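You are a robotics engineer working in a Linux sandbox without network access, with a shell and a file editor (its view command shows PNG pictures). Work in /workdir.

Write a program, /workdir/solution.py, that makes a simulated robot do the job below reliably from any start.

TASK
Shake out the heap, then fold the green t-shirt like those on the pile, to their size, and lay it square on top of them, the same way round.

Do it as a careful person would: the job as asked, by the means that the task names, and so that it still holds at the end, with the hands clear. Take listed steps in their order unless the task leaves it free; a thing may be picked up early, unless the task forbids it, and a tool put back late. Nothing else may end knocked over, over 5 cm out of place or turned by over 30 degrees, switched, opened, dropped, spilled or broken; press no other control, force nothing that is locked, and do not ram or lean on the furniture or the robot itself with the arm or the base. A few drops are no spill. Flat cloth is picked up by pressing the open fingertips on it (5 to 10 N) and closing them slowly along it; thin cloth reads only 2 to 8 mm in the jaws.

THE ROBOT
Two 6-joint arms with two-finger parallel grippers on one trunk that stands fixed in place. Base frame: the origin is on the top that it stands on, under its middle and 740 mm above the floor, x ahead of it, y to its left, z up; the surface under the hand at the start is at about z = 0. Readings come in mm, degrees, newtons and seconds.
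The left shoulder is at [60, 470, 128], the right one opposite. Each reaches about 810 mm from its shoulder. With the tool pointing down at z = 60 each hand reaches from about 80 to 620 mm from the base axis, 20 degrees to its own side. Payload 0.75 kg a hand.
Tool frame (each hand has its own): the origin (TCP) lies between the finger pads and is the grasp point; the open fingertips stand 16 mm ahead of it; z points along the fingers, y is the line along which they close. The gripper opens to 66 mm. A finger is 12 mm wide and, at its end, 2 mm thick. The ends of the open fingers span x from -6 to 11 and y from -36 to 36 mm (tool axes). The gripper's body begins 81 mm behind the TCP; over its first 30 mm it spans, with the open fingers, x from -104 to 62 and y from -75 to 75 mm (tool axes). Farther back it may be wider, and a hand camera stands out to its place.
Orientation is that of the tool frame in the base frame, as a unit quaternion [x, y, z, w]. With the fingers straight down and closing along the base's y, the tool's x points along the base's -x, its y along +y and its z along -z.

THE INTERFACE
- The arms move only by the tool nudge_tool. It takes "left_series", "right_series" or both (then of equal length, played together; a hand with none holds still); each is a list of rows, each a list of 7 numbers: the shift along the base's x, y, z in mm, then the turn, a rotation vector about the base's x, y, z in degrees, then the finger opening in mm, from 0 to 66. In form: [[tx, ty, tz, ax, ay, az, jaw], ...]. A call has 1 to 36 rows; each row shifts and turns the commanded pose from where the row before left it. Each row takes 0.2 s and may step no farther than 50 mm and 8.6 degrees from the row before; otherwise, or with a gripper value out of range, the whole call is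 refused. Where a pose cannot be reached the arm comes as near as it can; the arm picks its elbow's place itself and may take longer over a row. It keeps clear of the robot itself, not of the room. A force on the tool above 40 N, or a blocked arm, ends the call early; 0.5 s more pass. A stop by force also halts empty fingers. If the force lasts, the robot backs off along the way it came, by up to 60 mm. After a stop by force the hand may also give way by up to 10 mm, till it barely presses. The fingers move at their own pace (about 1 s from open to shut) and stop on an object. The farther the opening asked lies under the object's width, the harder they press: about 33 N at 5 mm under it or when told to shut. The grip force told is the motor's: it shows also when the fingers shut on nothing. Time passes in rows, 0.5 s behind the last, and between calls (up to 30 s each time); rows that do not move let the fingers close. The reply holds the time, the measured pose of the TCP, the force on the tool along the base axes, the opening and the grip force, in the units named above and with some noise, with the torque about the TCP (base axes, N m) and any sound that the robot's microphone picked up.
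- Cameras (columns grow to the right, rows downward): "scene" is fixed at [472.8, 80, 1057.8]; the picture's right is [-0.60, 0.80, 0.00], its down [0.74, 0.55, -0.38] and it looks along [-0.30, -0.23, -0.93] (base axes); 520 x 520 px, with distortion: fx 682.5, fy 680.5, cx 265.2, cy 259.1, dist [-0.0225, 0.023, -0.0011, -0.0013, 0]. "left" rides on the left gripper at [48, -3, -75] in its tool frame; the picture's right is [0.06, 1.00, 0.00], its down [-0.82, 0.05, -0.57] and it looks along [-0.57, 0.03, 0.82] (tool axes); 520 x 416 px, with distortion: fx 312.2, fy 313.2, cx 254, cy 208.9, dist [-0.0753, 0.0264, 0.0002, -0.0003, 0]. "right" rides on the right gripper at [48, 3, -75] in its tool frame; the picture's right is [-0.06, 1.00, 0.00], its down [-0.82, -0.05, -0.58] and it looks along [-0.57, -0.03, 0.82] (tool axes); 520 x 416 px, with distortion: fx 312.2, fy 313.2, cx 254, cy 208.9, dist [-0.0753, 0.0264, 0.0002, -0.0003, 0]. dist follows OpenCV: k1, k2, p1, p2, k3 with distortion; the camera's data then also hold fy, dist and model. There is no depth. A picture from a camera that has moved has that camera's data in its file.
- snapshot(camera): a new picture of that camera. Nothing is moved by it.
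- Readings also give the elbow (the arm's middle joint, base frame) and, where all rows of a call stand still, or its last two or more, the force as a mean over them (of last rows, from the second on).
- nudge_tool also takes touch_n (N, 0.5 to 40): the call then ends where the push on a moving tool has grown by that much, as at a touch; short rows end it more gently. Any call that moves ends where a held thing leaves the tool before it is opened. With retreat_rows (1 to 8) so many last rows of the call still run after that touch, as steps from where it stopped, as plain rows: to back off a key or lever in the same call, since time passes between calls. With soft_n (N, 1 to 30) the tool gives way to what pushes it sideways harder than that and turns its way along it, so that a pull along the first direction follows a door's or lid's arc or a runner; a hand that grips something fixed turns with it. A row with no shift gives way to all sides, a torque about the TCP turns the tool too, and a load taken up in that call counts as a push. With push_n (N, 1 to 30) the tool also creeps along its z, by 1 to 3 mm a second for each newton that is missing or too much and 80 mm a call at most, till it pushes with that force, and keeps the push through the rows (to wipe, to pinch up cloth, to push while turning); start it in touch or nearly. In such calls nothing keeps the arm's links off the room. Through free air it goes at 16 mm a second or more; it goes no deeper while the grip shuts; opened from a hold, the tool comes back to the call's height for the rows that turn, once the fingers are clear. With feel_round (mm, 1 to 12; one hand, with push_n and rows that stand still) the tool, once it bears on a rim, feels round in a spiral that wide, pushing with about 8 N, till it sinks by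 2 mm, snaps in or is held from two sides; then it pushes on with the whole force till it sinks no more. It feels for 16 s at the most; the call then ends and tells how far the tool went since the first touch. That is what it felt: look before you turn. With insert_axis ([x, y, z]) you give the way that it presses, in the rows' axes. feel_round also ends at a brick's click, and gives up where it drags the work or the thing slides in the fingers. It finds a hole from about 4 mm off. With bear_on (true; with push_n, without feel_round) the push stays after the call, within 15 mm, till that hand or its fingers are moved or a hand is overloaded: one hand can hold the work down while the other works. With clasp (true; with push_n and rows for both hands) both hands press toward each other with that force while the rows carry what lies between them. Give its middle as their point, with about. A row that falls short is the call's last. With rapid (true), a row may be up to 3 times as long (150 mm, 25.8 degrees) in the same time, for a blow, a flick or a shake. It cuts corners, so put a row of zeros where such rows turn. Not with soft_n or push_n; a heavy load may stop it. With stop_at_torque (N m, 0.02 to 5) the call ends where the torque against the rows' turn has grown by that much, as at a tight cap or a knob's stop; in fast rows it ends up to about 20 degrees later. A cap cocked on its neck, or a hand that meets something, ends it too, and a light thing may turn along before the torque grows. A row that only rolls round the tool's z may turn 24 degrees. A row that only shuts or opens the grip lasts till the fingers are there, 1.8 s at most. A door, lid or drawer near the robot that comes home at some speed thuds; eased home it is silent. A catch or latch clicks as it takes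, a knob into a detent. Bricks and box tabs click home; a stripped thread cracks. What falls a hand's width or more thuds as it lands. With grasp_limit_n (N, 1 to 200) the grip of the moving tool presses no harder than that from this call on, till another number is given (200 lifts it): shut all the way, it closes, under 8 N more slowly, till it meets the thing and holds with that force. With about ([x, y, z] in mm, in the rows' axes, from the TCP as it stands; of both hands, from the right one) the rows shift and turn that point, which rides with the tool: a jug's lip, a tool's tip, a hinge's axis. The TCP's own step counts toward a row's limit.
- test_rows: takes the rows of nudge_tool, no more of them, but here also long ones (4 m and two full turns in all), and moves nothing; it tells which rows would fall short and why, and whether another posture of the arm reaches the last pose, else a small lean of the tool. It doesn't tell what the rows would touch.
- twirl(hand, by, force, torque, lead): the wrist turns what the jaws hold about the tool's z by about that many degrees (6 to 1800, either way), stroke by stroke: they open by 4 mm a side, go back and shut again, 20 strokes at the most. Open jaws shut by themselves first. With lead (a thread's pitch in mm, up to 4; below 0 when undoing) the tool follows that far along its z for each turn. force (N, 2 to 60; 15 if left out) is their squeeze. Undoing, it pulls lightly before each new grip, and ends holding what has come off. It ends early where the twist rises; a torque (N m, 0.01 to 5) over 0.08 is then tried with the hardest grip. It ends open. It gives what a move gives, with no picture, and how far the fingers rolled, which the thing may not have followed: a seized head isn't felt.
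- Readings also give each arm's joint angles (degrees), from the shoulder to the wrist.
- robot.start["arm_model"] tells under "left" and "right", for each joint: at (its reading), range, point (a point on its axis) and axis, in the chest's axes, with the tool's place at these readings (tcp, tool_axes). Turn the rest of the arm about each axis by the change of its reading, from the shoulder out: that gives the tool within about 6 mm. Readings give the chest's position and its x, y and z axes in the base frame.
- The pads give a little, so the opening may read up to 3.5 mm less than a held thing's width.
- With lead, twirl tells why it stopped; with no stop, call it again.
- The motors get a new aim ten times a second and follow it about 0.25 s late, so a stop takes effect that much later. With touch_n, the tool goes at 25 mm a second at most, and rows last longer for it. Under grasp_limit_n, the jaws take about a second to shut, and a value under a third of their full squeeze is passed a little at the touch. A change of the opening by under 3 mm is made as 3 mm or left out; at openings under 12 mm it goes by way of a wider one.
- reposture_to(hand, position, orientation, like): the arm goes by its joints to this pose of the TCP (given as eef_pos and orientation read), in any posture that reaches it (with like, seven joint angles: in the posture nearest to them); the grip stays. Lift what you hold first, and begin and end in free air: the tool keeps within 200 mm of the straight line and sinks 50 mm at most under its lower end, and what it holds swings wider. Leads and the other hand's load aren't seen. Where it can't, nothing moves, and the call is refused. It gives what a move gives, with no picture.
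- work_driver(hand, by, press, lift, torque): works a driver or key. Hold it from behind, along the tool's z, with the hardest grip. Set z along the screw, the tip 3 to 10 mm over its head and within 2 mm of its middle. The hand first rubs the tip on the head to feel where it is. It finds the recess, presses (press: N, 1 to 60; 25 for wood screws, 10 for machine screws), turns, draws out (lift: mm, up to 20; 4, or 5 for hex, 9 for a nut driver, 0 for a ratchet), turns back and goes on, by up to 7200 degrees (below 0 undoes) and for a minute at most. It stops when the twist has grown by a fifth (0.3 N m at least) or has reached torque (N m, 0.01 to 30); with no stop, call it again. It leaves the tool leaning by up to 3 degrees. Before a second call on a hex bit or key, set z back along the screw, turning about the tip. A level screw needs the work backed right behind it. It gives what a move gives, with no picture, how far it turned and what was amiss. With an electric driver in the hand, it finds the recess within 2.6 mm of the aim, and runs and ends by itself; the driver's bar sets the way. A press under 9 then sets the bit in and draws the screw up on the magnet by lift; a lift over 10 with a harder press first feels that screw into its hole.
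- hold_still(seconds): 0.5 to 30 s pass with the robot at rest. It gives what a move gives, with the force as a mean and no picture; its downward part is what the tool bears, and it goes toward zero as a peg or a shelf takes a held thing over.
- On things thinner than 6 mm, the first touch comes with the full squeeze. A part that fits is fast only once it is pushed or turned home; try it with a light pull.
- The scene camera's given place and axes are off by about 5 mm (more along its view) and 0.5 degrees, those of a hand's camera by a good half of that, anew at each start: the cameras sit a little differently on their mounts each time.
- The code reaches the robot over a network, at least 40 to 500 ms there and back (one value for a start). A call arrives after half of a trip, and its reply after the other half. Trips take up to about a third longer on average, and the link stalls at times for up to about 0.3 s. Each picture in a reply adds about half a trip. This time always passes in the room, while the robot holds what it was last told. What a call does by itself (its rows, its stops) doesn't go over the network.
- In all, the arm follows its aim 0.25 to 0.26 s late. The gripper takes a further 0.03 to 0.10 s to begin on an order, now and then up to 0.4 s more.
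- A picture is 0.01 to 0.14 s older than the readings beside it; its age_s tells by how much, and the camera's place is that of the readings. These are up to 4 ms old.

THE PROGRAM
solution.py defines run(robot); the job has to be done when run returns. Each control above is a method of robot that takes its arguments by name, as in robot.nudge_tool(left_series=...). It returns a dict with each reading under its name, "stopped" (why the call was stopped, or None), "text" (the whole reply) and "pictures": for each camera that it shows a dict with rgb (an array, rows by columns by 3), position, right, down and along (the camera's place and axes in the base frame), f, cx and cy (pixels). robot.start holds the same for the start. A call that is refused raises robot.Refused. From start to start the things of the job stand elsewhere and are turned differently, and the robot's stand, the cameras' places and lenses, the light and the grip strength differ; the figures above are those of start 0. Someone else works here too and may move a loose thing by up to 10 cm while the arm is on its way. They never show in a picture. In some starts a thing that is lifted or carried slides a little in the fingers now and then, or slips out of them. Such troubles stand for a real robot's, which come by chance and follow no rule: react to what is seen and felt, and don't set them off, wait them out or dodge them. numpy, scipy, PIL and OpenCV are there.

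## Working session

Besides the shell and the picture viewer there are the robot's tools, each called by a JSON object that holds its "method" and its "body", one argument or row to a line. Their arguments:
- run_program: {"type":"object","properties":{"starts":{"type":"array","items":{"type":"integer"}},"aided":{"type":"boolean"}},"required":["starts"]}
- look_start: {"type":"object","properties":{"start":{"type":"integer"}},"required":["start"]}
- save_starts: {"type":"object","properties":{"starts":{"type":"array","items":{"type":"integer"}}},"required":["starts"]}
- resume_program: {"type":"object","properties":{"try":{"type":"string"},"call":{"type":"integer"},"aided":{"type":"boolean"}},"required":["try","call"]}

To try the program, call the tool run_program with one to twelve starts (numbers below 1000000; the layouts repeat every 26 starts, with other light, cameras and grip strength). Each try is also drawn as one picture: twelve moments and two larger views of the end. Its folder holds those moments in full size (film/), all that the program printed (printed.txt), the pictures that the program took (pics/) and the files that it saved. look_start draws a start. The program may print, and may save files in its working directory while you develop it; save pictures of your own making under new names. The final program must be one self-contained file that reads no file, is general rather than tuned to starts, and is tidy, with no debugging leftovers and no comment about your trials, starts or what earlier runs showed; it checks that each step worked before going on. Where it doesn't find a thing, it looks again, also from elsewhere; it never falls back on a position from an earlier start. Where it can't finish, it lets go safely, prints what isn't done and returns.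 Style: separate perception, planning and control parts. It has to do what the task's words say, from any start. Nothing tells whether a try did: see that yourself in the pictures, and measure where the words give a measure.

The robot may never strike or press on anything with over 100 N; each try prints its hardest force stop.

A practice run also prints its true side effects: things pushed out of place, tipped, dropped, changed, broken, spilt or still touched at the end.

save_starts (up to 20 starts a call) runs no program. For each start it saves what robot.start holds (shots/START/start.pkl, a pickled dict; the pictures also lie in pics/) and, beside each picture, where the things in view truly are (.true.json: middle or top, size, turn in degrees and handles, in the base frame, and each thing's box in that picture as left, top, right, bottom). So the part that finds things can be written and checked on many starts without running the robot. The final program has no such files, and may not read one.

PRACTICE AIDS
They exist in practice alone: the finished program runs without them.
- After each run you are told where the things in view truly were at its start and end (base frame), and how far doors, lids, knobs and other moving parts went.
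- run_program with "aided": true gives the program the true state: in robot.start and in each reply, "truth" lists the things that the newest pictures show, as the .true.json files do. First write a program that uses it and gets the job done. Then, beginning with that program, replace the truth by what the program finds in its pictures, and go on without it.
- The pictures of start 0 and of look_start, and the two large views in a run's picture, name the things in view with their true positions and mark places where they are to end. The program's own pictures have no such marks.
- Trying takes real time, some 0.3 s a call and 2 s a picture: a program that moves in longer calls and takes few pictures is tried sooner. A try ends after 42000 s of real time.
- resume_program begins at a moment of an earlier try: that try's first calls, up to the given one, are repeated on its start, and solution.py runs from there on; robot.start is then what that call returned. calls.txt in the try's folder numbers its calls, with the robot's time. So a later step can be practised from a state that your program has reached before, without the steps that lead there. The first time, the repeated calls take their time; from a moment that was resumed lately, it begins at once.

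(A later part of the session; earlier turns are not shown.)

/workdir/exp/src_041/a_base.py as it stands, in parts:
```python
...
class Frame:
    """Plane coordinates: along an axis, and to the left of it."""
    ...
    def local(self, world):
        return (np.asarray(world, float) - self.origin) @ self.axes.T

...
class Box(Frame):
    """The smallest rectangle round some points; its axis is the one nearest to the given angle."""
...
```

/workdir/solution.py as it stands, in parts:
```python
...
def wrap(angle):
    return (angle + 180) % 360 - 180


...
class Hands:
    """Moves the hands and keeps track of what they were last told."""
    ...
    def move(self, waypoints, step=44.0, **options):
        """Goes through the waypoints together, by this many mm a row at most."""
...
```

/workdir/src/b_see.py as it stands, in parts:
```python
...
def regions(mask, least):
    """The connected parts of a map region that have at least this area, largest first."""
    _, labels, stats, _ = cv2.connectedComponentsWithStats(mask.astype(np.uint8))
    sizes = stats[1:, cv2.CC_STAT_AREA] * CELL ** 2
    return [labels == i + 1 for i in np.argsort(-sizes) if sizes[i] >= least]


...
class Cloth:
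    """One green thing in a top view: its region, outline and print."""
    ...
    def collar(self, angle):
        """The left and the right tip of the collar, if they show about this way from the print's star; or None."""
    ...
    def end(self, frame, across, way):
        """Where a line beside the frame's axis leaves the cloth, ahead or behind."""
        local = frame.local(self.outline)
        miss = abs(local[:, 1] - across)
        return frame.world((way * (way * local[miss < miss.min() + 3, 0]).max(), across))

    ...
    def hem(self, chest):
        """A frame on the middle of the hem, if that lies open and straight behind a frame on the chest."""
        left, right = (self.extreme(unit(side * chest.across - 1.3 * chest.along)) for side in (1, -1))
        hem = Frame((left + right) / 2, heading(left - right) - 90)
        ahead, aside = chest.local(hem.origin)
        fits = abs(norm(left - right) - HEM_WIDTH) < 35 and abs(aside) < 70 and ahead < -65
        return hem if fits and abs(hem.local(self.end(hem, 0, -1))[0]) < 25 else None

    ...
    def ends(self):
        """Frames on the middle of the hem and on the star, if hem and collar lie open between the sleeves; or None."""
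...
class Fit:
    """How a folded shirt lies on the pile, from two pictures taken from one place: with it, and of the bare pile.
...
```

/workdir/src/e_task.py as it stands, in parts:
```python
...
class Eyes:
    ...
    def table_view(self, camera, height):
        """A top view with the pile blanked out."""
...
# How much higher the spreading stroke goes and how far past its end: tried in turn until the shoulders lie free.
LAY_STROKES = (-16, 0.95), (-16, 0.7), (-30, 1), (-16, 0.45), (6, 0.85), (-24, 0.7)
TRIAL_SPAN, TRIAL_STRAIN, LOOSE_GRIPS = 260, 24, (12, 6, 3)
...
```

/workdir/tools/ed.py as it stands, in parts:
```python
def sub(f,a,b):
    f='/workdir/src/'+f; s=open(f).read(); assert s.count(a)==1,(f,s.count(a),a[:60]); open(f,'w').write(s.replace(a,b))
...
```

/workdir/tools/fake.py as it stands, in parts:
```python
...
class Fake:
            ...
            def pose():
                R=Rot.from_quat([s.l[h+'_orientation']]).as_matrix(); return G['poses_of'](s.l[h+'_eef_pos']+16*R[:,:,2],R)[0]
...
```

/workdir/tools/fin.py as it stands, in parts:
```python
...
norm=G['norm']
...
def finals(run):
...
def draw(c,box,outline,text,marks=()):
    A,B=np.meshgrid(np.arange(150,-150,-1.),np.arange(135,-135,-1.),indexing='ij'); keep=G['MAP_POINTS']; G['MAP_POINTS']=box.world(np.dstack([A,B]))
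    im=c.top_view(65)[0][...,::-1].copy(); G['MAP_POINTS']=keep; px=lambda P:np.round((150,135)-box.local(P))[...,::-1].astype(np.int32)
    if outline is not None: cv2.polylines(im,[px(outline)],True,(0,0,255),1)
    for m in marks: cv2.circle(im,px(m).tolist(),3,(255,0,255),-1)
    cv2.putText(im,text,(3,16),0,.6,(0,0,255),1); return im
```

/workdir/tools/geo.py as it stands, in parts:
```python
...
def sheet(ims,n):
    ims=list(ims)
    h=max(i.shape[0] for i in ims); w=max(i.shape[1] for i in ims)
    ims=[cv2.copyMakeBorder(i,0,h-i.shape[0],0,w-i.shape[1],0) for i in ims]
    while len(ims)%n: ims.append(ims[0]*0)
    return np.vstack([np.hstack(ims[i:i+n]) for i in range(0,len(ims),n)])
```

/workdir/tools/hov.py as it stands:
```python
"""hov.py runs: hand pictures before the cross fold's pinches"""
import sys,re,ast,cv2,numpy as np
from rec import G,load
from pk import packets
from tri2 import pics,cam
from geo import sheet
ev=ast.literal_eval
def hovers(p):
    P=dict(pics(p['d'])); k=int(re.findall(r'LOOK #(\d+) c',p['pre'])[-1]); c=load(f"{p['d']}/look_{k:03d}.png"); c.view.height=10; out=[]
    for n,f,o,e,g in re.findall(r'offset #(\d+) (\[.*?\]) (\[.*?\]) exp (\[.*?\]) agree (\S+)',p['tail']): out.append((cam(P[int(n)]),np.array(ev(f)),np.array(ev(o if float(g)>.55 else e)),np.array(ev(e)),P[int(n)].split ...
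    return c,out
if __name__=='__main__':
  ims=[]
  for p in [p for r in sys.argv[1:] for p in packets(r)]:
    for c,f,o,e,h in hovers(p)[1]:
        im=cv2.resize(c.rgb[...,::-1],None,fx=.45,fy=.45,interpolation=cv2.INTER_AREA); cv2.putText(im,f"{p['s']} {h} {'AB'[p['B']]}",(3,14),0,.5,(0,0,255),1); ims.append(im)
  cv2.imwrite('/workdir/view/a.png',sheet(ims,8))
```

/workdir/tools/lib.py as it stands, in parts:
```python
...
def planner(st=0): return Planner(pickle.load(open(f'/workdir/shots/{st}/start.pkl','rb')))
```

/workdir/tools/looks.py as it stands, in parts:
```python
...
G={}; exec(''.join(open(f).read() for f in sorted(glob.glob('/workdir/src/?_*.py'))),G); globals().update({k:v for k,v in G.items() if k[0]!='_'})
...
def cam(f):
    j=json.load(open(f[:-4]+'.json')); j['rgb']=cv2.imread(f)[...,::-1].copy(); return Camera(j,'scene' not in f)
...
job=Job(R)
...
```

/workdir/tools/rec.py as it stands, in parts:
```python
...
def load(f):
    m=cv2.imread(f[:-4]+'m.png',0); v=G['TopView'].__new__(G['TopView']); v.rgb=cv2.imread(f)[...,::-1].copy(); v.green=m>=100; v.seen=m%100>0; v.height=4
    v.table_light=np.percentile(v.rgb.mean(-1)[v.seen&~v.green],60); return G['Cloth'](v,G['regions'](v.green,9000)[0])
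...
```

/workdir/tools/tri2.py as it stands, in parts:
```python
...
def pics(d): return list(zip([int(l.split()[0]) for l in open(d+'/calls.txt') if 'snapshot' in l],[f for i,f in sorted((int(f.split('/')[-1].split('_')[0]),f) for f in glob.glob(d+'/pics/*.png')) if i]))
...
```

View /workdir/view/a.png

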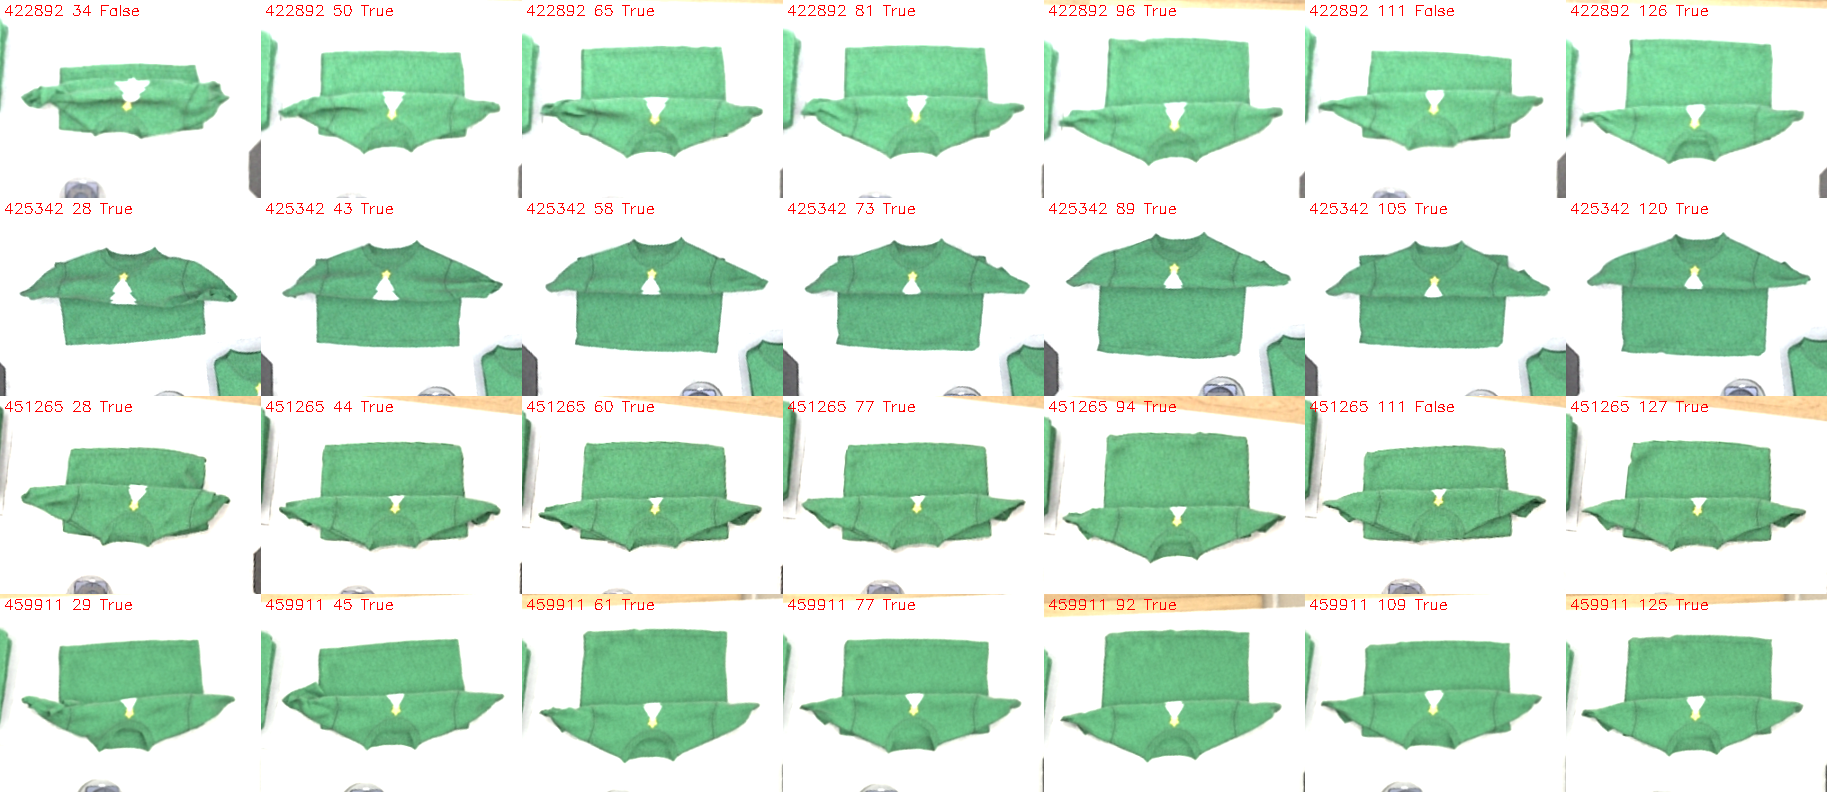

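```bash
cd /workdir/tools; export OMP_NUM_THREADS=1; cat > _c.py <<'E'
from looks import *
from fin import finals
import sys
rows=[]
for run in sys.argv[2:]:
  for id,s,strip,b0,box,t,c in finals(run):
    if t.star is None: continue
    d=f'/workdir/runs/{run}_start{s}'; P=pics(d); k=[n for n,f in P if 'scene' not in f and norm(np.array(json.load(open(f[:-4]+'.json'))['position'])-c.position)<1e-6][-1]
    job.planner.pile=box; S=[]
    for n,f in [p for p in P if p[0]<k and 'scene' in p[1]][::-1][:9]:
        v=job.eyes.table_view(cam(f),6); r=regions(v.green,9000)
        if not r: continue
        sh=Cloth(v,r[0]); S.append((n,sh))
        if sh.ends(): break
    else: continue
    n,sh=S[-1]; hem,chest=sh.ends(); col=chest.local(sh.collar(chest.angle)); st=[x for _,x in S if x.star is not None and len(x.hidden)<300 and Box(x.outline,-90).size[1]<230]
    if not st: continue
    st=st[-1]; B=Box(st.outline,-90); E=np.array([[f.local(st.end(f,0,w))[0] for w in(1,-1)] for f in [Frame(st.star+x*B.along,B.angle+90) for x in(-320,-140,-60,20)]])
    F=Fit(t,box,b0); own=Box(t.outline,box.angle); L=F.outline; ov=np.hstack([L,-L]).max(0)-np.tile(box.size/2,2)
    rows.append(dict(run=run,id=id,B=box.origin[1]<0,first=n<40,c=col[:,0].mean(),cw=col[0,1]-col[1,1],cm=col[:,1].mean(),h=chest.local(hem.origin)[0],E=E,w=(own.size-box.size)[1],flaw=F.flaw,ov=ov))
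pickle.dump(rows,open(sys.argv[1],'wb'))
E
(python3 _c.py /tmp/r1.pkl 037 038 039 & python3 _c.py /tmp/r2.pkl 040 041; wait); python3 - <<'E'
import pickle,numpy as np
R=pickle.load(open('/tmp/r1.pkl','rb'))+pickle.load(open('/tmp/r2.pkl','rb'))
for r in R: print(r['run'],r['id'],'AB'[int(r['B'])],'first' if r['first'] else 'relay','c%.0f cw%.0f cm%.0f h%.0f'%(r['c'],r['cw'],r['cm'],r['h']),'L',r['E'][:,0].round().astype(int),'R',(-r['E'][:,1]).round().astype(int),'w %.0f flaw %.2f'%(r['w'],r['flaw']),r['ov'][[1,3]].round().astype(int))
for f in(1,0):
    Q=[r for r in R if r['first']==f and r['run']>'037']; print(f,len(Q),'w',np.mean([r['w'] for r in Q]).round(1),np.std([r['w'] for r in Q]).round(1),'ok',np.mean([r['flaw']<.95 for r in Q]).round(2),np.mean([r['E'] for r in Q],0).T.round(),np.std([r['E'] for r in Q],0).T.round(1),np.mean([r['ov'] for r in Q],0).round(1))
E
```

```text
037 202301/1 B first c66 cw109 cm-9 h-121 L [-6 43 64 51] R [ 16 125 132 133] w 27 flaw 1.09 [22  5]
037 205402/1 A relay c75 cw106 cm-11 h-147 L [98 95 89 93] R [85 79 83 79] w 4 flaw 1.11 [-2  9]
037 228577/1 A first c70 cw106 cm4 h-161 L [79 76 76 79] R [105 104 102 108] w 14 flaw 0.66 [-5 16]
037 238365/1 A first c77 cw107 cm-3 h-162 L [90 85 86 90] R [91 89 91 93] w 22 flaw 0.89 [12 10]
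037 246870/1 A first c72 cw105 cm-6 h-148 L [73 71 71 75] R [93 81 79 79] w 13 flaw 0.57 [ 4 10]
037 251530/1 A first c77 cw102 cm-3 h-161 L [80 79 75 76] R [104 105 105 102] w 44 flaw 1.90 [17 33]
037 263030/1 A first c69 cw99 cm-6 h-140 L [ 39 137 144 147] R [-13  30  64  61] w 8 flaw 0.89 [1 8]
037 267073/1 B first c68 cw107 cm-8 h-205 L [84 79 80 84] R [ 92  97 111 120] w 13 flaw 1.16 [8 9]
037 280496/1 B first c69 cw107 cm-6 h-133 L [-22  40  65  53] R [ 28 132 142 141] w 16 flaw 0.66 [9 8]
037 280793/1 B relay c80 cw104 cm-13 h-135 L [-30  48  68  68] R [ 34 138 144 144] w 29 flaw 1.14 [14 16]
037 297938/1 A first c63 cw97 cm-23 h-141 L [ 48 142 148 152] R [-36  28  52  64] w 20 flaw 0.80 [20  0]
038 304766/1 A first c67 cw106 cm-4 h-182 L [95 85 81 87] R [88 85 85 85] w 33 flaw 1.33 [19 14]
038 304766/3 A relay c82 cw104 cm10 h-175 L [83 83 80 82] R [101  95  98 102] w 31 flaw 1.25 [14 18]
038 327029/1 B relay c70 cw107 cm-9 h-148 L [-41  36  59  61] R [ 51 148 155 155] w 10 flaw 0.85 [15 -5]
038 333845/1 A first c81 cw106 cm-4 h-158 L [77 78 74 78] R [93 86 86 84] w 5 flaw 0.65 [1 4]
038 339276/1 A first c74 cw104 cm-7 h-126 L [ 26 122 129 133] R [-20  35  73  64] w 12 flaw 0.55 [-1 13]
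038 340721/1 A relay c83 cw106 cm-9 h-156 L [79 77 76 80] R [101 101 101 102] w 25 flaw 1.01 [14 12]
038 348615/1 B first c65 cw94 cm-12 h-129 L [-43  40  53  45] R [ 49 131 137 137] w 27 flaw 1.15 [21  6]
038 356095/1 A relay c82 cw103 cm-8 h-183 L [90 81 80 83] R [87 75 78 79] w 35 flaw 1.41 [ 1 33]
038 356707/1 A first c66 cw110 cm-5 h-143 L [ 39 137 145 149] R [-7 45 61 63] w 19 flaw 0.75 [ 0 17]
038 383682/1 A relay c78 cw104 cm-3 h-155 L [88 85 81 88] R [88 83 83 83] w 10 flaw 0.77 [12  2]
038 384611/1 B first c57 cw105 cm-8 h-143 L [-31  25  53  39] R [ 39 153 155 151] w 27 flaw 1.06 [21  5]
039 303704/1 A first c75 cw106 cm-14 h-171 L [78 70 70 78] R [92 88 86 80] w 34 flaw 1.35 [15 18]
039 326386/1 B first c58 cw108 cm-9 h-148 L [-41  27  55  45] R [ 47 155 157 155] w 7 flaw 1.09 [6 3]
039 337471/1 A first c59 cw104 cm2 h-161 L [ 73 166 167 166] R [-55  21  60  49] w 19 flaw 0.74 [ 5 13]
039 338463/1 B first c60 cw100 cm-11 h-130 L [-11  41  57  49] R [ 21 133 137 137] w 24 flaw 0.95 [ 2 22]
039 350287/1 B first c63 cw113 cm-14 h-150 L [-34  38  57  47] R [ 48 146 154 157] w 15 flaw 0.83 [9 4]
039 351933/1 A first c72 cw98 cm-18 h-117 L [ 14 113 122 126] R [-6 46 73 64] w 7 flaw 0.66 [15 -8]
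039 359173/1 A first c78 cw105 cm-9 h-146 L [110  89  83  80] R [78 77 79 78] w 18 flaw 0.97 [15  4]
039 372434/1 A first c77 cw105 cm-3 h-144 L [ 60 145 152 152] R [-52  32  76  67] w 7 flaw 0.82 [0 7]
039 377870/1 A first c67 cw104 cm-7 h-143 L [ 38 138 146 150] R [-30  36  64  62] w 12 flaw 0.75 [11  2]
039 389845/1 B first c75 cw100 cm-11 h-200 L [76 75 74 78] R [96 91 92 96] w 22 flaw 0.86 [14  9]
040 400753/1 B first c66 cw105 cm-11 h-193 L [87 81 79 81] R [93 89 87 87] w 16 flaw 1.11 [23 -9]
040 402097/1 B relay c77 cw103 cm-10 h-135 L [-17  55  65  65] R [ 27 133 141 143] w 23 flaw 0.91 [14  9]
040 407798/1 A first c79 cw96 cm-12 h-122 L [ 31 119 127 131] R [-11  52  80  71] w 26 flaw 1.05 [ 6 23]
040 407798/2 A relay c74 cw105 cm-0 h-172 L [106  79  78  78] R [92 95 94 92] w 21 flaw 0.82 [ 8 14]
040 423249/1 B first c64 cw101 cm-13 h-132 L [-20  43  58  47] R [ 30 131 140 142] w 16 flaw 0.76 [11  6]
040 433556/1 A first c82 cw106 cm-9 h-162 L [99 87 83 88] R [101  91  89  88] w 26 flaw 1.04 [25  1]
040 433556/2 A relay c75 cw104 cm-11 h-163 L [98 88 82 82] R [96 92 94 92] w 20 flaw 0.80 [ 5 15]
040 437365/1 B first c59 cw104 cm-9 h-142 L [-19  37  58  37] R [ 23 143 150 149] w 26 flaw 1.05 [18  8]
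040 437365/2 B relay c56 cw113 cm11 h-129 L [-28  32  46  56] R [ 38 122 133 135] w 16 flaw 1.48 [16  0]
040 437444/1 A first c69 cw93 cm-5 h-181 L [88 77 83 85] R [86 78 75 70] w 18 flaw 0.73 [18  0]
040 441036/1 A first c61 cw100 cm-17 h-148 L [ 44 144 154 156] R [-34  28  58  54] w 24 flaw 0.96 [17  9]
040 484104/1 A first c78 cw105 cm-10 h-127 L [ 48 132 136 138] R [-38  40  76  68] w 28 flaw 1.11 [19 11]
040 484104/2 A relay c67 cw107 cm-15 h-155 L [108  90  80  78] R [78 62 70 76] w 37 flaw 1.49 [12 25]
040 484104/3 A relay c85 cw104 cm3 h-141 L [103  89  83  81] R [87 73 75 77] w 23 flaw 0.93 [13  9]
040 485095/1 A first c73 cw103 cm-10 h-147 L [ 31 147 149 151] R [-21  41  71  67] w 5 flaw 0.69 [-1  6]
040 489605/1 A relay c84 cw101 cm-7 h-143 L [103  86  75  75] R [80 69 73 74] w 2 flaw 1.02 [-4  6]
040 493926/1 A first c61 cw107 cm-12 h-142 L [ 22 143 146 147] R [-17  28  56  51] w 18 flaw 0.91 [ 1 23]
041 402782/1 A first c63 cw100 cm-16 h-151 L [  5 147 153 158] R [-3 35 64 56] w 19 flaw 1.10 [ 4 16]
041 402782/2 A relay c83 cw107 cm-2 h-120 L [ 19 129 141 141] R [-19  41  83  73] w 9 flaw 1.26 [ 21 -10]
041 422892/1 A relay c83 cw97 cm-9 h-137 L [ 32 143 144 142] R [-26  39  85  78] w 4 flaw 0.79 [3 2]
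041 425342/1 B first c60 cw107 cm-14 h-137 L [-20  43  59  44] R [ 24 136 141 144] w 2 flaw 0.83 [ 13 -10]
041 438885/1 A first c76 cw103 cm-6 h-151 L [84 78 78 82] R [96 89 89 83] w 29 flaw 1.17 [25  4]
041 438885/2 A relay c70 cw104 cm-6 h-137 L [ 30 138 143 145] R [-21   4  56  73] w 8 flaw 0.75 [11 -2]
041 451265/1 A relay c73 cw101 cm5 h-191 L [92 78 74 72] R [108  84  82  84] w 28 flaw 1.15 [21  7]
041 459911/1 A first c74 cw99 cm-19 h-140 L [ 26 134 142 146] R [-20  40  72  70] w 8 flaw 1.16 [ 20 -11]
041 459911/2 A relay c85 cw108 cm2 h-142 L [88 77 78 91] R [92 83 80 75] w 15 flaw 0.71 [14  3]
041 462874/1 A first c77 cw108 cm4 h-165 L [77 74 74 77] R [117 115 112 101] w 26 flaw 1.05 [13 12]
041 462874/2 A relay c79 cw106 cm-2 h-190 L [99 82 76 78] R [100  82  82  86] w 5 flaw 0.73 [ 8 -3]
041 464221/1 A first c76 cw100 cm-16 h-113 L [ 32 112 118 120] R [-28  42  70  74] w 14 flaw 0.81 [12  3]
041 469433/1 A first c82 cw102 cm-13 h-122 L [ 33 119 127 130] R [-27  55  82  76] w 14 flaw 0.81 [ 2 13]
041 483444/1 A first c69 cw93 cm-15 h-113 L [ 30 110 116 119] R [-20  56  67  66] w 16 flaw 0.83 [-2 18]
041 491791/1 B first c76 cw104 cm-11 h-169 L [98 88 86 90] R [78 70 72 72] w 29 flaw 1.17 [24  4]
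041 491791/2 B relay c81 cw105 cm5 h-189 L [82 78 79 82] R [113  92  87  88] w 19 flaw 0.88 [ 3 15]
041 491791/3 B relay c58 cw102 cm8 h-209 L [89 82 84 90] R [99 85 80 78] w 14 flaw 0.80 [15  2]
041 492971/1 A first c81 cw108 cm-7 h-149 L [83 69 66 65] R [92 89 88 83] w 7 flaw 0.88 [-5 19]
1 36 w 18.2 8.5 ok 0.5 [[ 38.  94. 100. 100.]
 [-28. -78. -92. -89.]] [[44.2 40.1 37.1 41.2]
 [52.7 40.9 31.2 33. ]] [ 3.1 11.   5.3  7.7]
0 20 w 17.8 10.0 ok 0.6 [[ 65.  84.  85.  88.]
 [-68. -83. -91. -92.]] [[46.6 26.8 25.5 24.8]
 [43.7 31.4 23.9 23.7]] [ 5.5 10.8  2.2  7.7]
```

```bash
cd /workdir/tools; export OMP_NUM_THREADS=1; cat > _e.py <<'E'
from ed import *
sub('e_task.py','''LAY_STROKES = (-16, 0.95), (-16, 0.7), (-30, 1), (-16, 0.45), (6, 0.85), (-24, 0.7)''','''LAY_STROKES = (-16, 0.45), (-24, 0.7), (-20, 0.3), (-30, 1), (-16, 0.45)''')
E
python3 _e.py; python3 make.py hash '_FORCE=1'; (timeout 500 python3 fake.py 14 20 > /tmp/o1 2>&1 & timeout 500 python3 fake.py 7 16 > /tmp/o2 2>&1; wait); cut -c1-200 /tmp/o1 /tmp/o2
cat > _c.py <<'E'
# shortfall handling: a stand-in that falls short once, with a large turn, and refuses over-long rows
from looks import *
from scipy.spatial.transform import Rotation as Rot
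class Rb:
    class Refused(Exception): pass
    def __init__(s,rng): s.start=dict(R.start); s.l=dict(R.start); s.short=None; s.rng=rng; s.n=0
    def nudge_tool(s,**k):
        s.l=dict(s.l,stopped=None,text=''); rows=np.array(k['right_series']); s.n+=1
        if (norm(rows[:,:3])>50).any() or (norm(rows[:,3:6])>8.6).any() or len(rows)>36: raise s.Refused('too far')
        if s.short: rows=rows[:s.short].copy(); rows[-1,3:6]+=s.rng.normal(0,9,3); s.l['text']=f"right hand out of reach, approached as far as the arm can: row {len(rows)} (row 1: x; short by 9.0 mm and 20.0 degrees)"; s.short=None
        for r in rows: s.l['right_eef_pos']=s.l['right_eef_pos']+r[:3]; s.l['right_orientation']=(Rot.from_rotvec(r[3:6],degrees=True)*Rot.from_quat(s.l['right_orientation'])).as_quat()
        return s.l
H=[0]; h0=G['halved']
def hv(*a): H[0]+=1; return h0(*a)
G['halved']=hv; err=[]
for i in range(200):
    r=Rb(np.random.default_rng(i)); h=Hands(r,job.planner); h.move({'right':np.array([200,-100,300,20,60,10.])}); r.short=1
    h.move({'right':np.array([[200,-100,300,50,60,10+30*(-1)**i],[200,-100,300,80,60,10+60*(-1)**i]],float)}); err.append(norm(wrap(h.pose('right')-h.aim['right'])))
print('halvings',H,'aim error',max(err))
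E
python3 _c.py; python3 make.py final; python3 -m pyflakes ../solution.py 2>/dev/null; awk 'length>120' ../solution.py | wc -l; rm -rf ../exp/src_043; cp -r ../src ../exp/src_043; python3 - <<'E'
import random
random.seed(43); print([26*random.randint(19300,23000)+L for L in (11,14,20,13,16,9,8,1,7,22,5,19)])
E
```

```text
[]
Starting over: the shirt does not lie neatly on the pile
Starting over: the shirt does not lie neatly on the pile
14 t 628 cpu 96 slack -27 gap 33 pushed ['FAKE slack left -24.0 [290. 488. 130. -67.   0.  11.]', 'FAKE slack left -26.0 [315. 490.  45. -67.  -0.  11.]', 'FAKE slack left -27.0 [314. 491.  33. -67.  
Starting over: the shirt does not lie neatly on the pile
20 t 394 cpu 60 slack -14 gap 32 pushed ['FAKE slack left -12.0 [314. 498. 130. -72.  -0.   0.]', 'FAKE slack left -14.0 [339. 501.  45. -72.  -0.   0.]', 'FAKE slack left -14.0 [339. 501.  33. -72.  
7 t 151 cpu 28 slack -0 gap 25 plan_stacking []
Starting over: the shirt does not lie neatly on the pile
Starting over: the shirt does not lie neatly on the pile
16 t 630 cpu 96 slack -12 gap 32 pushed ['FAKE slack left -12.0 [346. 404.  10. -79.  -0.  11.]', 'SETBACK in check_pile : the shirt does not lie neatly on the pile', 'SETBACK in check_pile : the shir
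halvings [12] aim error 8.71215798137975
0
[505893, 532260, 575946, 583011, 517130, 551053, 541198, 573327, 576167, 586244, 512049, 550075]
```

{"method": "run_program", "body": {
  "starts": [505893,532260,575946,583011,517130,551053,541198,573327,576167,586244,512049,550075]
}}

```text
start 505893: the program ran to its end; ended at 455 s after 221 calls; force stops 0; side effects: none; picture: runs/043_start505893/film.png
truly, at the start (base frame, mm): green t-shirt middle [201.0, -49.0, 32.0], its own corners (two of the hem, then the upper outer ends) [[278.0, -31.0, 1.0], [208.0, -51.0, 1.0], [136.0, 40.0, 1.0], [268.0, -116.0, 1.0]], the middle of its top edge [114.0, -40.0, 5.0], 20% lying open; folded green t-shirt middle [329.0, 367.0, 39.0], turned 75.0 degrees; folded green t-shirt middle [320.0, 366.0, 18.0], turned 73.0 degrees; pile board middle [323.0, 364.0, 4.0], turned 74.0 degrees
truly, at the end (base frame, mm): green t-shirt middle [343.0, 375.0, 68.0], its own corners (two of the hem, then the upper outer ends) [[254.0, 316.0, 64.0], [292.0, 447.0, 56.0], [292.0, 357.0, 51.0], [282.0, 389.0, 68.0]], the middle of its top edge [229.0, 392.0, 51.0], 29% lying open; folded green t-shirt middle [334.0, 372.0, 39.0], turned 83.0 degrees; folded green t-shirt middle [324.0, 375.0, 18.0], turned 80.0 degrees; pile board middle [328.0, 370.0, 4.0], turned 81.0 degrees

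start 532260: the program ran to its end; ended at 239 s after 119 calls; force stops 0; side effects: none; picture: runs/043_start532260/film.png
truly, at the start (base frame, mm): green t-shirt middle [297.0, -177.0, 32.0], its own corners (two of the hem, then the upper outer ends) [[371.0, -205.0, 1.0], [302.0, -183.0, 1.0], [292.0, -67.0, 1.0], [316.0, -270.0, 1.0]], the middle of its top edge [230.0, -122.0, 5.0], 21% lying open; folded green t-shirt middle [329.0, 338.0, 39.0], turned 113.0 degrees; folded green t-shirt middle [322.0, 331.0, 18.0], turned 111.0 degrees; pile board middle [326.0, 332.0, 4.0], turned 112.0 degrees
truly, at the end (base frame, mm): green t-shirt middle [347.0, 350.0, 67.0], its own corners (two of the hem, then the upper outer ends) [[282.0, 271.0, 64.0], [268.0, 381.0, 70.0], [302.0, 318.0, 55.0], [302.0, 328.0, 78.0]], the middle of its top edge [259.0, 302.0, 51.0], 27% lying open; folded green t-shirt middle [333.0, 346.0, 39.0], turned 112.0 degrees; folded green t-shirt middle [325.0, 338.0, 18.0], turned 110.0 degrees; pile board middle [329.0, 339.0, 4.0], turned 111.0 degrees

start 575946: the program ran to its end; ended at 266 s after 139 calls; force stops 0; side effects: none; picture: runs/043_start575946/film.png
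truly, at the start (base frame, mm): green t-shirt middle [199.0, -159.0, 32.0], its own corners (two of the hem, then the upper outer ends) [[278.0, -156.0, 1.0], [206.0, -163.0, 1.0], [152.0, -60.0, 1.0], [252.0, -237.0, 1.0]], the middle of its top edge [116.0, -135.0, 5.0], 21% lying open; folded green t-shirt middle [341.0, 348.0, 39.0], turned 108.0 degrees; folded green t-shirt middle [331.0, 335.0, 18.0], turned 105.0 degrees; pile board middle [337.0, 342.0, 4.0], turned 107.0 degrees
truly, at the end (base frame, mm): green t-shirt middle [359.0, 361.0, 68.0], its own corners (two of the hem, then the upper outer ends) [[293.0, 263.0, 67.0], [243.0, 411.0, 54.0], [328.0, 344.0, 62.0], [321.0, 399.0, 85.0]], the middle of its top edge [273.0, 324.0, 54.0], 25% lying open; folded green t-shirt middle [337.0, 355.0, 39.0], turned 107.0 degrees; folded green t-shirt middle [328.0, 342.0, 18.0], turned 105.0 degrees; pile board middle [334.0, 348.0, 4.0], turned 107.0 degrees

start 583011: the program ran to its end; ended at 244 s after 130 calls; force stops 0; side effects: none; picture: runs/043_start583011/film.png
truly, at the start (base frame, mm): green t-shirt middle [239.0, -59.0, 32.0], its own corners (two of the hem, then the upper outer ends) [[317.0, -67.0, 1.0], [245.0, -63.0, 1.0], [206.0, 47.0, 1.0], [280.0, -143.0, 1.0]], the middle of its top edge [160.0, -23.0, 5.0], 21% lying open; folded green t-shirt middle [306.0, 324.0, 39.0], turned 108.0 degrees; folded green t-shirt middle [297.0, 311.0, 18.0], turned 106.0 degrees; pile board middle [303.0, 318.0, 4.0], turned 107.0 degrees
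truly, at the end (base frame, mm): green t-shirt middle [319.0, 333.0, 69.0], its own corners (two of the hem, then the upper outer ends) [[238.0, 277.0, 58.0], [244.0, 388.0, 59.0], [300.0, 333.0, 68.0], [292.0, 315.0, 67.0]], the middle of its top edge [222.0, 292.0, 51.0], 26% lying open; folded green t-shirt middle [307.0, 327.0, 39.0], turned 108.0 degrees; folded green t-shirt middle [298.0, 314.0, 18.0], turned 105.0 degrees; pile board middle [304.0, 320.0, 4.0], turned 106.0 degrees

start 517130: the program ran to its end; ended at 265 s after 130 calls; force stops 0; side effects: none; picture: runs/043_start517130/film.png
truly, at the start (base frame, mm): green t-shirt middle [183.0, -42.0, 32.0], its own corners (two of the hem, then the upper outer ends) [[262.0, -52.0, 1.0], [189.0, -47.0, 1.0], [152.0, 63.0, 1.0], [224.0, -128.0, 1.0]], the middle of its top edge [105.0, -5.0, 5.0], 21% lying open; folded green t-shirt middle [322.0, 291.0, 39.0], turned 105.0 degrees; folded green t-shirt middle [312.0, 280.0, 18.0], turned 102.0 degrees; pile board middle [318.0, 285.0, 4.0], turned 103.0 degrees
truly, at the end (base frame, mm): green t-shirt middle [334.0, 298.0, 66.0], its own corners (two of the hem, then the upper outer ends) [[277.0, 211.0, 51.0], [264.0, 352.0, 55.0], [301.0, 272.0, 68.0], [262.0, 315.0, 68.0]], the middle of its top edge [222.0, 257.0, 51.0], 29% lying open; folded green t-shirt middle [313.0, 284.0, 18.0], turned 101.0 degrees; pile board middle [319.0, 290.0, 4.0], turned 102.0 degrees

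start 551053: the program ran to its end; ended at 225 s after 121 calls; force stops 0; side effects: none; picture: runs/043_start551053/film.png
truly, at the start (base frame, mm): green t-shirt middle [86.0, -184.0, 32.0], its own corners (two of the hem, then the upper outer ends) [[165.0, -178.0, 1.0], [92.0, -187.0, 1.0], [34.0, -86.0, 1.0], [142.0, -260.0, 1.0]], the middle of its top edge [1.0, -163.0, 5.0], 20% lying open; folded green t-shirt middle [329.0, 292.0, 39.0], turned 85.0 degrees; folded green t-shirt middle [318.0, 290.0, 18.0], turned 82.0 degrees; pile board middle [323.0, 288.0, 4.0], turned 83.0 degrees
truly, at the end (base frame, mm): green t-shirt middle [337.0, 284.0, 68.0], its own corners (two of the hem, then the upper outer ends) [[237.0, 251.0, 54.0], [261.0, 352.0, 55.0], [283.0, 279.0, 60.0], [315.0, 323.0, 76.0]], the middle of its top edge [238.0, 280.0, 51.0], 24% lying open; folded green t-shirt middle [329.0, 292.0, 39.0], turned 85.0 degrees; folded green t-shirt middle [318.0, 290.0, 18.0], turned 82.0 degrees; pile board middle [323.0, 288.0, 4.0], turned 83.0 degrees

start 541198: the program ran to its end; ended at 3346 s after 1394 calls; force stops 0; side effects: none; picture: runs/043_start541198/film.png
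truly, at the start (base frame, mm): green t-shirt middle [215.0, 146.0, 32.0], its own corners (two of the hem, then the upper outer ends) [[137.0, 137.0, 1.0], [209.0, 149.0, 1.0], [271.0, 51.0, 1.0], [156.0, 219.0, 1.0]], the middle of its top edge [301.0, 129.0, 5.0], 21% lying open; advent wreath leaflet middle [293.0, -821.0, 93.0], turned -92.0 degrees
truly, at the end (base frame, mm): green t-shirt middle [3.0, -211.0, 66.0], its own corners (two of the hem, then the upper outer ends) [[70.0, -191.0, 58.0], [66.0, -240.0, 57.0], [41.0, -192.0, 51.0], [65.0, -225.0, 60.0]], the middle of its top edge [119.0, -194.0, 51.0], 27% lying open; folded green t-shirt middle [32.0, -204.0, 39.0], turned -82.0 degrees; advent wreath leaflet middle [293.0, -821.0, 93.0], turned -92.0 degrees; folded green t-shirt middle [44.0, -193.0, 18.0], turned -85.0 degrees; pile board middle [37.0, -199.0, 4.0], turned -84.0 degrees
Starting over: the shirt does not lie neatly on the pile
Starting over: the fingers caught a layer too many
Starting over: the pile was not found
Starting over: the pile was not found
Starting over: the fingers caught a layer too many
Starting over: the shirt does not lie neatly on the pile
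Starting over: the shirt does not lie neatly on the pile

start 573327: the program ran to its end; ended at 644 s after 285 calls; force stops 0; side effects: none; picture: runs/043_start573327/film.png
truly, at the start (base frame, mm): green t-shirt middle [160.0, 97.0, 32.0], its own corners (two of the hem, then the upper outer ends) [[81.0, 105.0, 1.0], [154.0, 101.0, 1.0], [193.0, -8.0, 1.0], [118.0, 181.0, 1.0]], the middle of its top edge [239.0, 61.0, 5.0], 21% lying open; folded green t-shirt middle [80.0, -240.0, 39.0], turned -100.0 degrees; folded green t-shirt middle [90.0, -241.0, 18.0], turned -103.0 degrees; pile board middle [86.0, -236.0, 4.0], turned -101.0 degrees
truly, at the end (base frame, mm): green t-shirt middle [65.0, -234.0, 66.0], its own corners (two of the hem, then the upper outer ends) [[134.0, -195.0, 57.0], [130.0, -310.0, 52.0], [121.0, -222.0, 55.0], [130.0, -273.0, 71.0]], the middle of its top edge [176.0, -247.0, 51.0], 27% lying open; folded green t-shirt middle [81.0, -239.0, 39.0], turned -101.0 degrees; folded green t-shirt middle [90.0, -240.0, 18.0], turned -103.0 degrees; pile board middle [86.0, -237.0, 4.0], turned -101.0 degrees
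Starting over: the shirt does not lie neatly on the pile

start 576167: the program ran to its end; ended at 562 s after 253 calls; force stops 0; side effects: none; picture: runs/043_start576167/film.png
truly, at the start (base frame, mm): green t-shirt middle [193.0, 193.0, 32.0], its own corners (two of the hem, then the upper outer ends) [[126.0, 152.0, 1.0], [186.0, 193.0, 1.0], [284.0, 130.0, 1.0], [109.0, 235.0, 1.0]], the middle of its top edge [278.0, 213.0, 5.0], 20% lying open; folded green t-shirt middle [202.0, -261.0, 39.0], turned -96.0 degrees; folded green t-shirt middle [212.0, -261.0, 18.0], turned -98.0 degrees; pile board middle [208.0, -257.0, 4.0], turned -97.0 degrees
truly, at the end (base frame, mm): green t-shirt middle [194.0, -256.0, 66.0], its own corners (two of the hem, then the upper outer ends) [[259.0, -221.0, 75.0], [252.0, -334.0, 51.0], [234.0, -249.0, 66.0], [261.0, -283.0, 71.0]], the middle of its top edge [301.0, -270.0, 51.0], 28% lying open; folded green t-shirt middle [202.0, -261.0, 39.0], turned -96.0 degrees; folded green t-shirt middle [212.0, -261.0, 18.0], turned -98.0 degrees; pile board middle [208.0, -257.0, 4.0], turned -97.0 degrees; advent wreath leaflet middle [470.0, -788.0, 93.0], turned -83.0 degrees
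Starting over: the shirt does not lie neatly on the pile

start 586244: the program ran to its end; ended at 337 s after 176 calls; force stops 0; side effects: none; picture: runs/043_start586244/film.png
truly, at the start (base frame, mm): green t-shirt middle [232.0, -160.0, 32.0], its own corners (two of the hem, then the upper outer ends) [[311.0, -158.0, 1.0], [238.0, -164.0, 1.0], [185.0, -60.0, 1.0], [284.0, -239.0, 1.0]], the middle of its top edge [148.0, -135.0, 5.0], 20% lying open; folded green t-shirt middle [408.0, 308.0, 39.0], turned 87.0 degrees; folded green t-shirt middle [398.0, 305.0, 18.0], turned 84.0 degrees; pile board middle [402.0, 304.0, 4.0], turned 85.0 degrees
truly, at the end (base frame, mm): green t-shirt middle [420.0, 311.0, 68.0], its own corners (two of the hem, then the upper outer ends) [[338.0, 296.0, 60.0], [349.0, 359.0, 64.0], [392.0, 315.0, 57.0], [376.0, 336.0, 85.0]], the middle of its top edge [309.0, 300.0, 51.0], 24% lying open; folded green t-shirt middle [409.0, 305.0, 39.0], turned 87.0 degrees; folded green t-shirt middle [399.0, 301.0, 18.0], turned 84.0 degrees; pile board middle [403.0, 300.0, 4.0], turned 85.0 degrees
Starting over: the shirt does not lie neatly on the pile
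Not done: the shirt was not found

start 512049: the program ran to its end; ended at 209 s after 103 calls; force stops 0; side effects: none; picture: runs/043_start512049/film.png
truly, at the start (base frame, mm): green t-shirt middle [268.0, -141.0, 32.0], its own corners (two of the hem, then the upper outer ends) [[340.0, -175.0, 1.0], [272.0, -148.0, 1.0], [271.0, -31.0, 1.0], [279.0, -235.0, 1.0]], the middle of its top edge [205.0, -82.0, 5.0], 20% lying open; folded green t-shirt middle [319.0, 275.0, 39.0], turned 80.0 degrees; folded green t-shirt middle [309.0, 278.0, 18.0], turned 77.0 degrees; pile board middle [313.0, 271.0, 4.0], turned 78.0 degrees
truly, at the end (base frame, mm): green t-shirt middle [326.0, 264.0, 67.0], its own corners (two of the hem, then the upper outer ends) [[238.0, 202.0, 56.0], [255.0, 306.0, 58.0], [302.0, 245.0, 66.0], [253.0, 272.0, 51.0]], the middle of its top edge [216.0, 291.0, 51.0], 28% lying open; folded green t-shirt middle [309.0, 278.0, 18.0], turned 77.0 degrees; pile board middle [313.0, 271.0, 4.0], turned 78.0 degrees

start 550075: the program ran to its end; ended at 1441 s after 645 calls; force stops 0; side effects: none; picture: runs/043_start550075/film.png
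truly, at the start (base frame, mm): green t-shirt middle [187.0, 160.0, 32.0], its own corners (two of the hem, then the upper outer ends) [[113.0, 132.0, 1.0], [179.0, 162.0, 1.0], [264.0, 81.0, 1.0], [111.0, 217.0, 1.0]], the middle of its top edge [274.0, 164.0, 5.0], 21% lying open; folded green t-shirt middle [133.0, -251.0, 39.0], turned -91.0 degrees; folded green t-shirt middle [143.0, -254.0, 18.0], turned -94.0 degrees; pile board middle [138.0, -247.0, 4.0], turned -93.0 degrees; advent wreath leaflet middle [419.0, -776.0, 93.0], turned -83.0 degrees
truly, at the end (base frame, mm): green t-shirt middle [125.0, -258.0, 66.0], its own corners (two of the hem, then the upper outer ends) [[208.0, -213.0, 59.0], [160.0, -304.0, 58.0], [199.0, -267.0, 55.0], [195.0, -284.0, 63.0]], the middle of its top edge [254.0, -256.0, 43.0], 31% lying open; folded green t-shirt middle [132.0, -251.0, 39.0], turned -91.0 degrees; folded green t-shirt middle [143.0, -254.0, 18.0], turned -94.0 degrees; pile board middle [138.0, -247.0, 4.0], turned -93.0 degrees; advent wreath leaflet middle [419.0, -776.0, 93.0], turned -83.0 degrees
Starting over: the shirt does not lie neatly on the pile
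Starting over: the fingers caught a layer too many
```

```bash
cd /workdir/tools; export OMP_NUM_THREADS=1; cp ../solution.py ../exp/final_043.py; cat > all.py <<'E'
"""all.py run: measures and draws every packet of a batch -> view/b.png"""
from fin import *
from geo import sheet
ims=[]
for id,s,strip,b0,box,t,c in finals(sys.argv[1]):
    F=G['Fit'](t,box,b0); L=F.outline; S=np.hstack([L,-L]); own=G['Box'](t.outline,box.angle); size=own.size
    col=t.collar(box.angle) if t.star is not None else None
    cs=[round(box.across@(np.mean(col,0)-m)) for m in (box.origin,own.origin)] if col else None
    print(id,'L%d'%(s%26),'over',np.round(S.max(0)-np.tile(box.size/2,2)).astype(int)[[0,2,1,3]],'size',np.round(size-box.size).astype(int),'poke %.0f'%(S.max(0)-np.percentile(S,90,axis=0)).max(),'skew %.0f'%G['wrap'](G['heading'](t.star-G['MAP_POINTS'][t.print].mean(0))-box.angle),'fill %.2f'%(G['area'](t.mask)/size.prod()),'pleat %.2f'%(1-G['area'](t.print)/G['area'](b0.print)),'star',np.round(box.local(t.star)-(own.size[0]/2-82,4)),'collar',cs,'flaw %.2f'%F.flaw,'box',box.size.round())
    ims.append(draw(c,box,b0.outline,'%s %.2f'%(id,F.flaw)))
cv2.imwrite('/workdir/view/b.png',sheet(ims,7))
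E
python3 all.py 043
```

```text
505893/1 L11 over [9 8 7 5] size [17 11] poke 12 skew -0 fill 0.86 pleat -0.06 star [  8. -14.] collar [-4, -7] flaw 0.80 box [222. 184.]
512049/1 L5 over [ 5  3 23 -4] size [ 8 19] poke 13 skew 3 fill 0.84 pleat -0.02 star [ 0. -7.] collar [5, -9] flaw 0.91 box [220. 181.]
517130/1 L16 over [ 5  5 16  6] size [ 6 22] poke 14 skew 4 fill 0.86 pleat 0.02 star [ 2. 10.] collar [13, 10] flaw 0.89 box [222. 182.]
532260/1 L14 over [-8  4  8  8] size [-4 16] poke 10 skew 5 fill 0.90 pleat -0.00 star [-1.  1.] collar [1, 1] flaw 0.65 box [220. 182.]
541198/1 L8 over [ 6 12  9  3] size [16  7] poke 15 skew -5 fill 0.89 pleat -0.05 star [  0. -28.] collar [-21, -27] flaw 1.34 box [218. 180.]
541198/2 L8 over [10 -3 23 16] size [ 9 34] poke 14 skew 1 fill 0.88 pleat 0.07 star [ 9. 19.] collar [28, 26] flaw 1.42 box [219. 180.]
541198/3 L8 over [-8 18 23 16] size [10 35] poke 17 skew -8 fill 0.86 pleat 0.03 star [-11.  -0.] collar [-1, -4] flaw 1.38 box [221. 181.]
541198/4 L8 over [-8 17  2  8] size [7 8] poke 9 skew -3 fill 0.91 pleat 0.01 star [-11. -20.] collar [1, 7] flaw 0.72 box [221. 180.]
550075/1 L19 over [10  2 25  2] size [11 26] poke 18 skew -6 fill 0.83 pleat -0.02 star [  4. -16.] collar None flaw 1.35 box [221. 182.]
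550075/2 L19 over [16  4  0 20] size [18 20] poke 10 skew -2 fill 0.90 pleat -0.02 star [ 10. -14.] collar [-4, 6] flaw 0.80 box [222. 180.]
551053/1 L9 over [-6 -2 10 -6] size [-8  3] poke 8 skew -0 fill 0.89 pleat 0.03 star [3. 5.] collar [11, 5] flaw 0.56 box [217. 178.]
573327/1 L1 over [20 -3 13 10] size [16 24] poke 17 skew -3 fill 0.86 pleat 0.00 star [ 19. -12.] collar [-5, -6] flaw 1.13 box [227. 193.]
573327/2 L1 over [ 0 12 16 -3] size [6 8] poke 15 skew 1 fill 0.88 pleat 0.05 star [ -2. -11.] collar [12, 10] flaw 0.95 box [226. 193.]
575946/1 L20 over [-7 12  8 16] size [ 5 23] poke 11 skew -0 fill 0.85 pleat 0.09 star [-21.   6.] collar [2, 4] flaw 0.92 box [215. 178.]
576167/1 L7 over [12 -3 14 17] size [ 7 30] poke 12 skew -5 fill 0.87 pleat 0.07 star [17.  1.] collar [-1, -1] flaw 1.19 box [220. 183.]
576167/2 L7 over [ 4  3  8 13] size [ 5 13] poke 13 skew -7 fill 0.88 pleat 0.00 star [15. -4.] collar [9, 9] flaw 0.86 box [220. 183.]
583011/1 L13 over [-3 12  4 12] size [ 8 16] poke 11 skew 1 fill 0.83 pleat 0.11 star [-7. 15.] collar [-4, -1] flaw 0.88 box [215. 176.]
586244/1 L22 over [ 3  1 11  0] size [0 4] poke 15 skew 8 fill 0.88 pleat 0.01 star [-2. -1.] collar [10, 9] flaw 0.99 box [219. 181.]
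```

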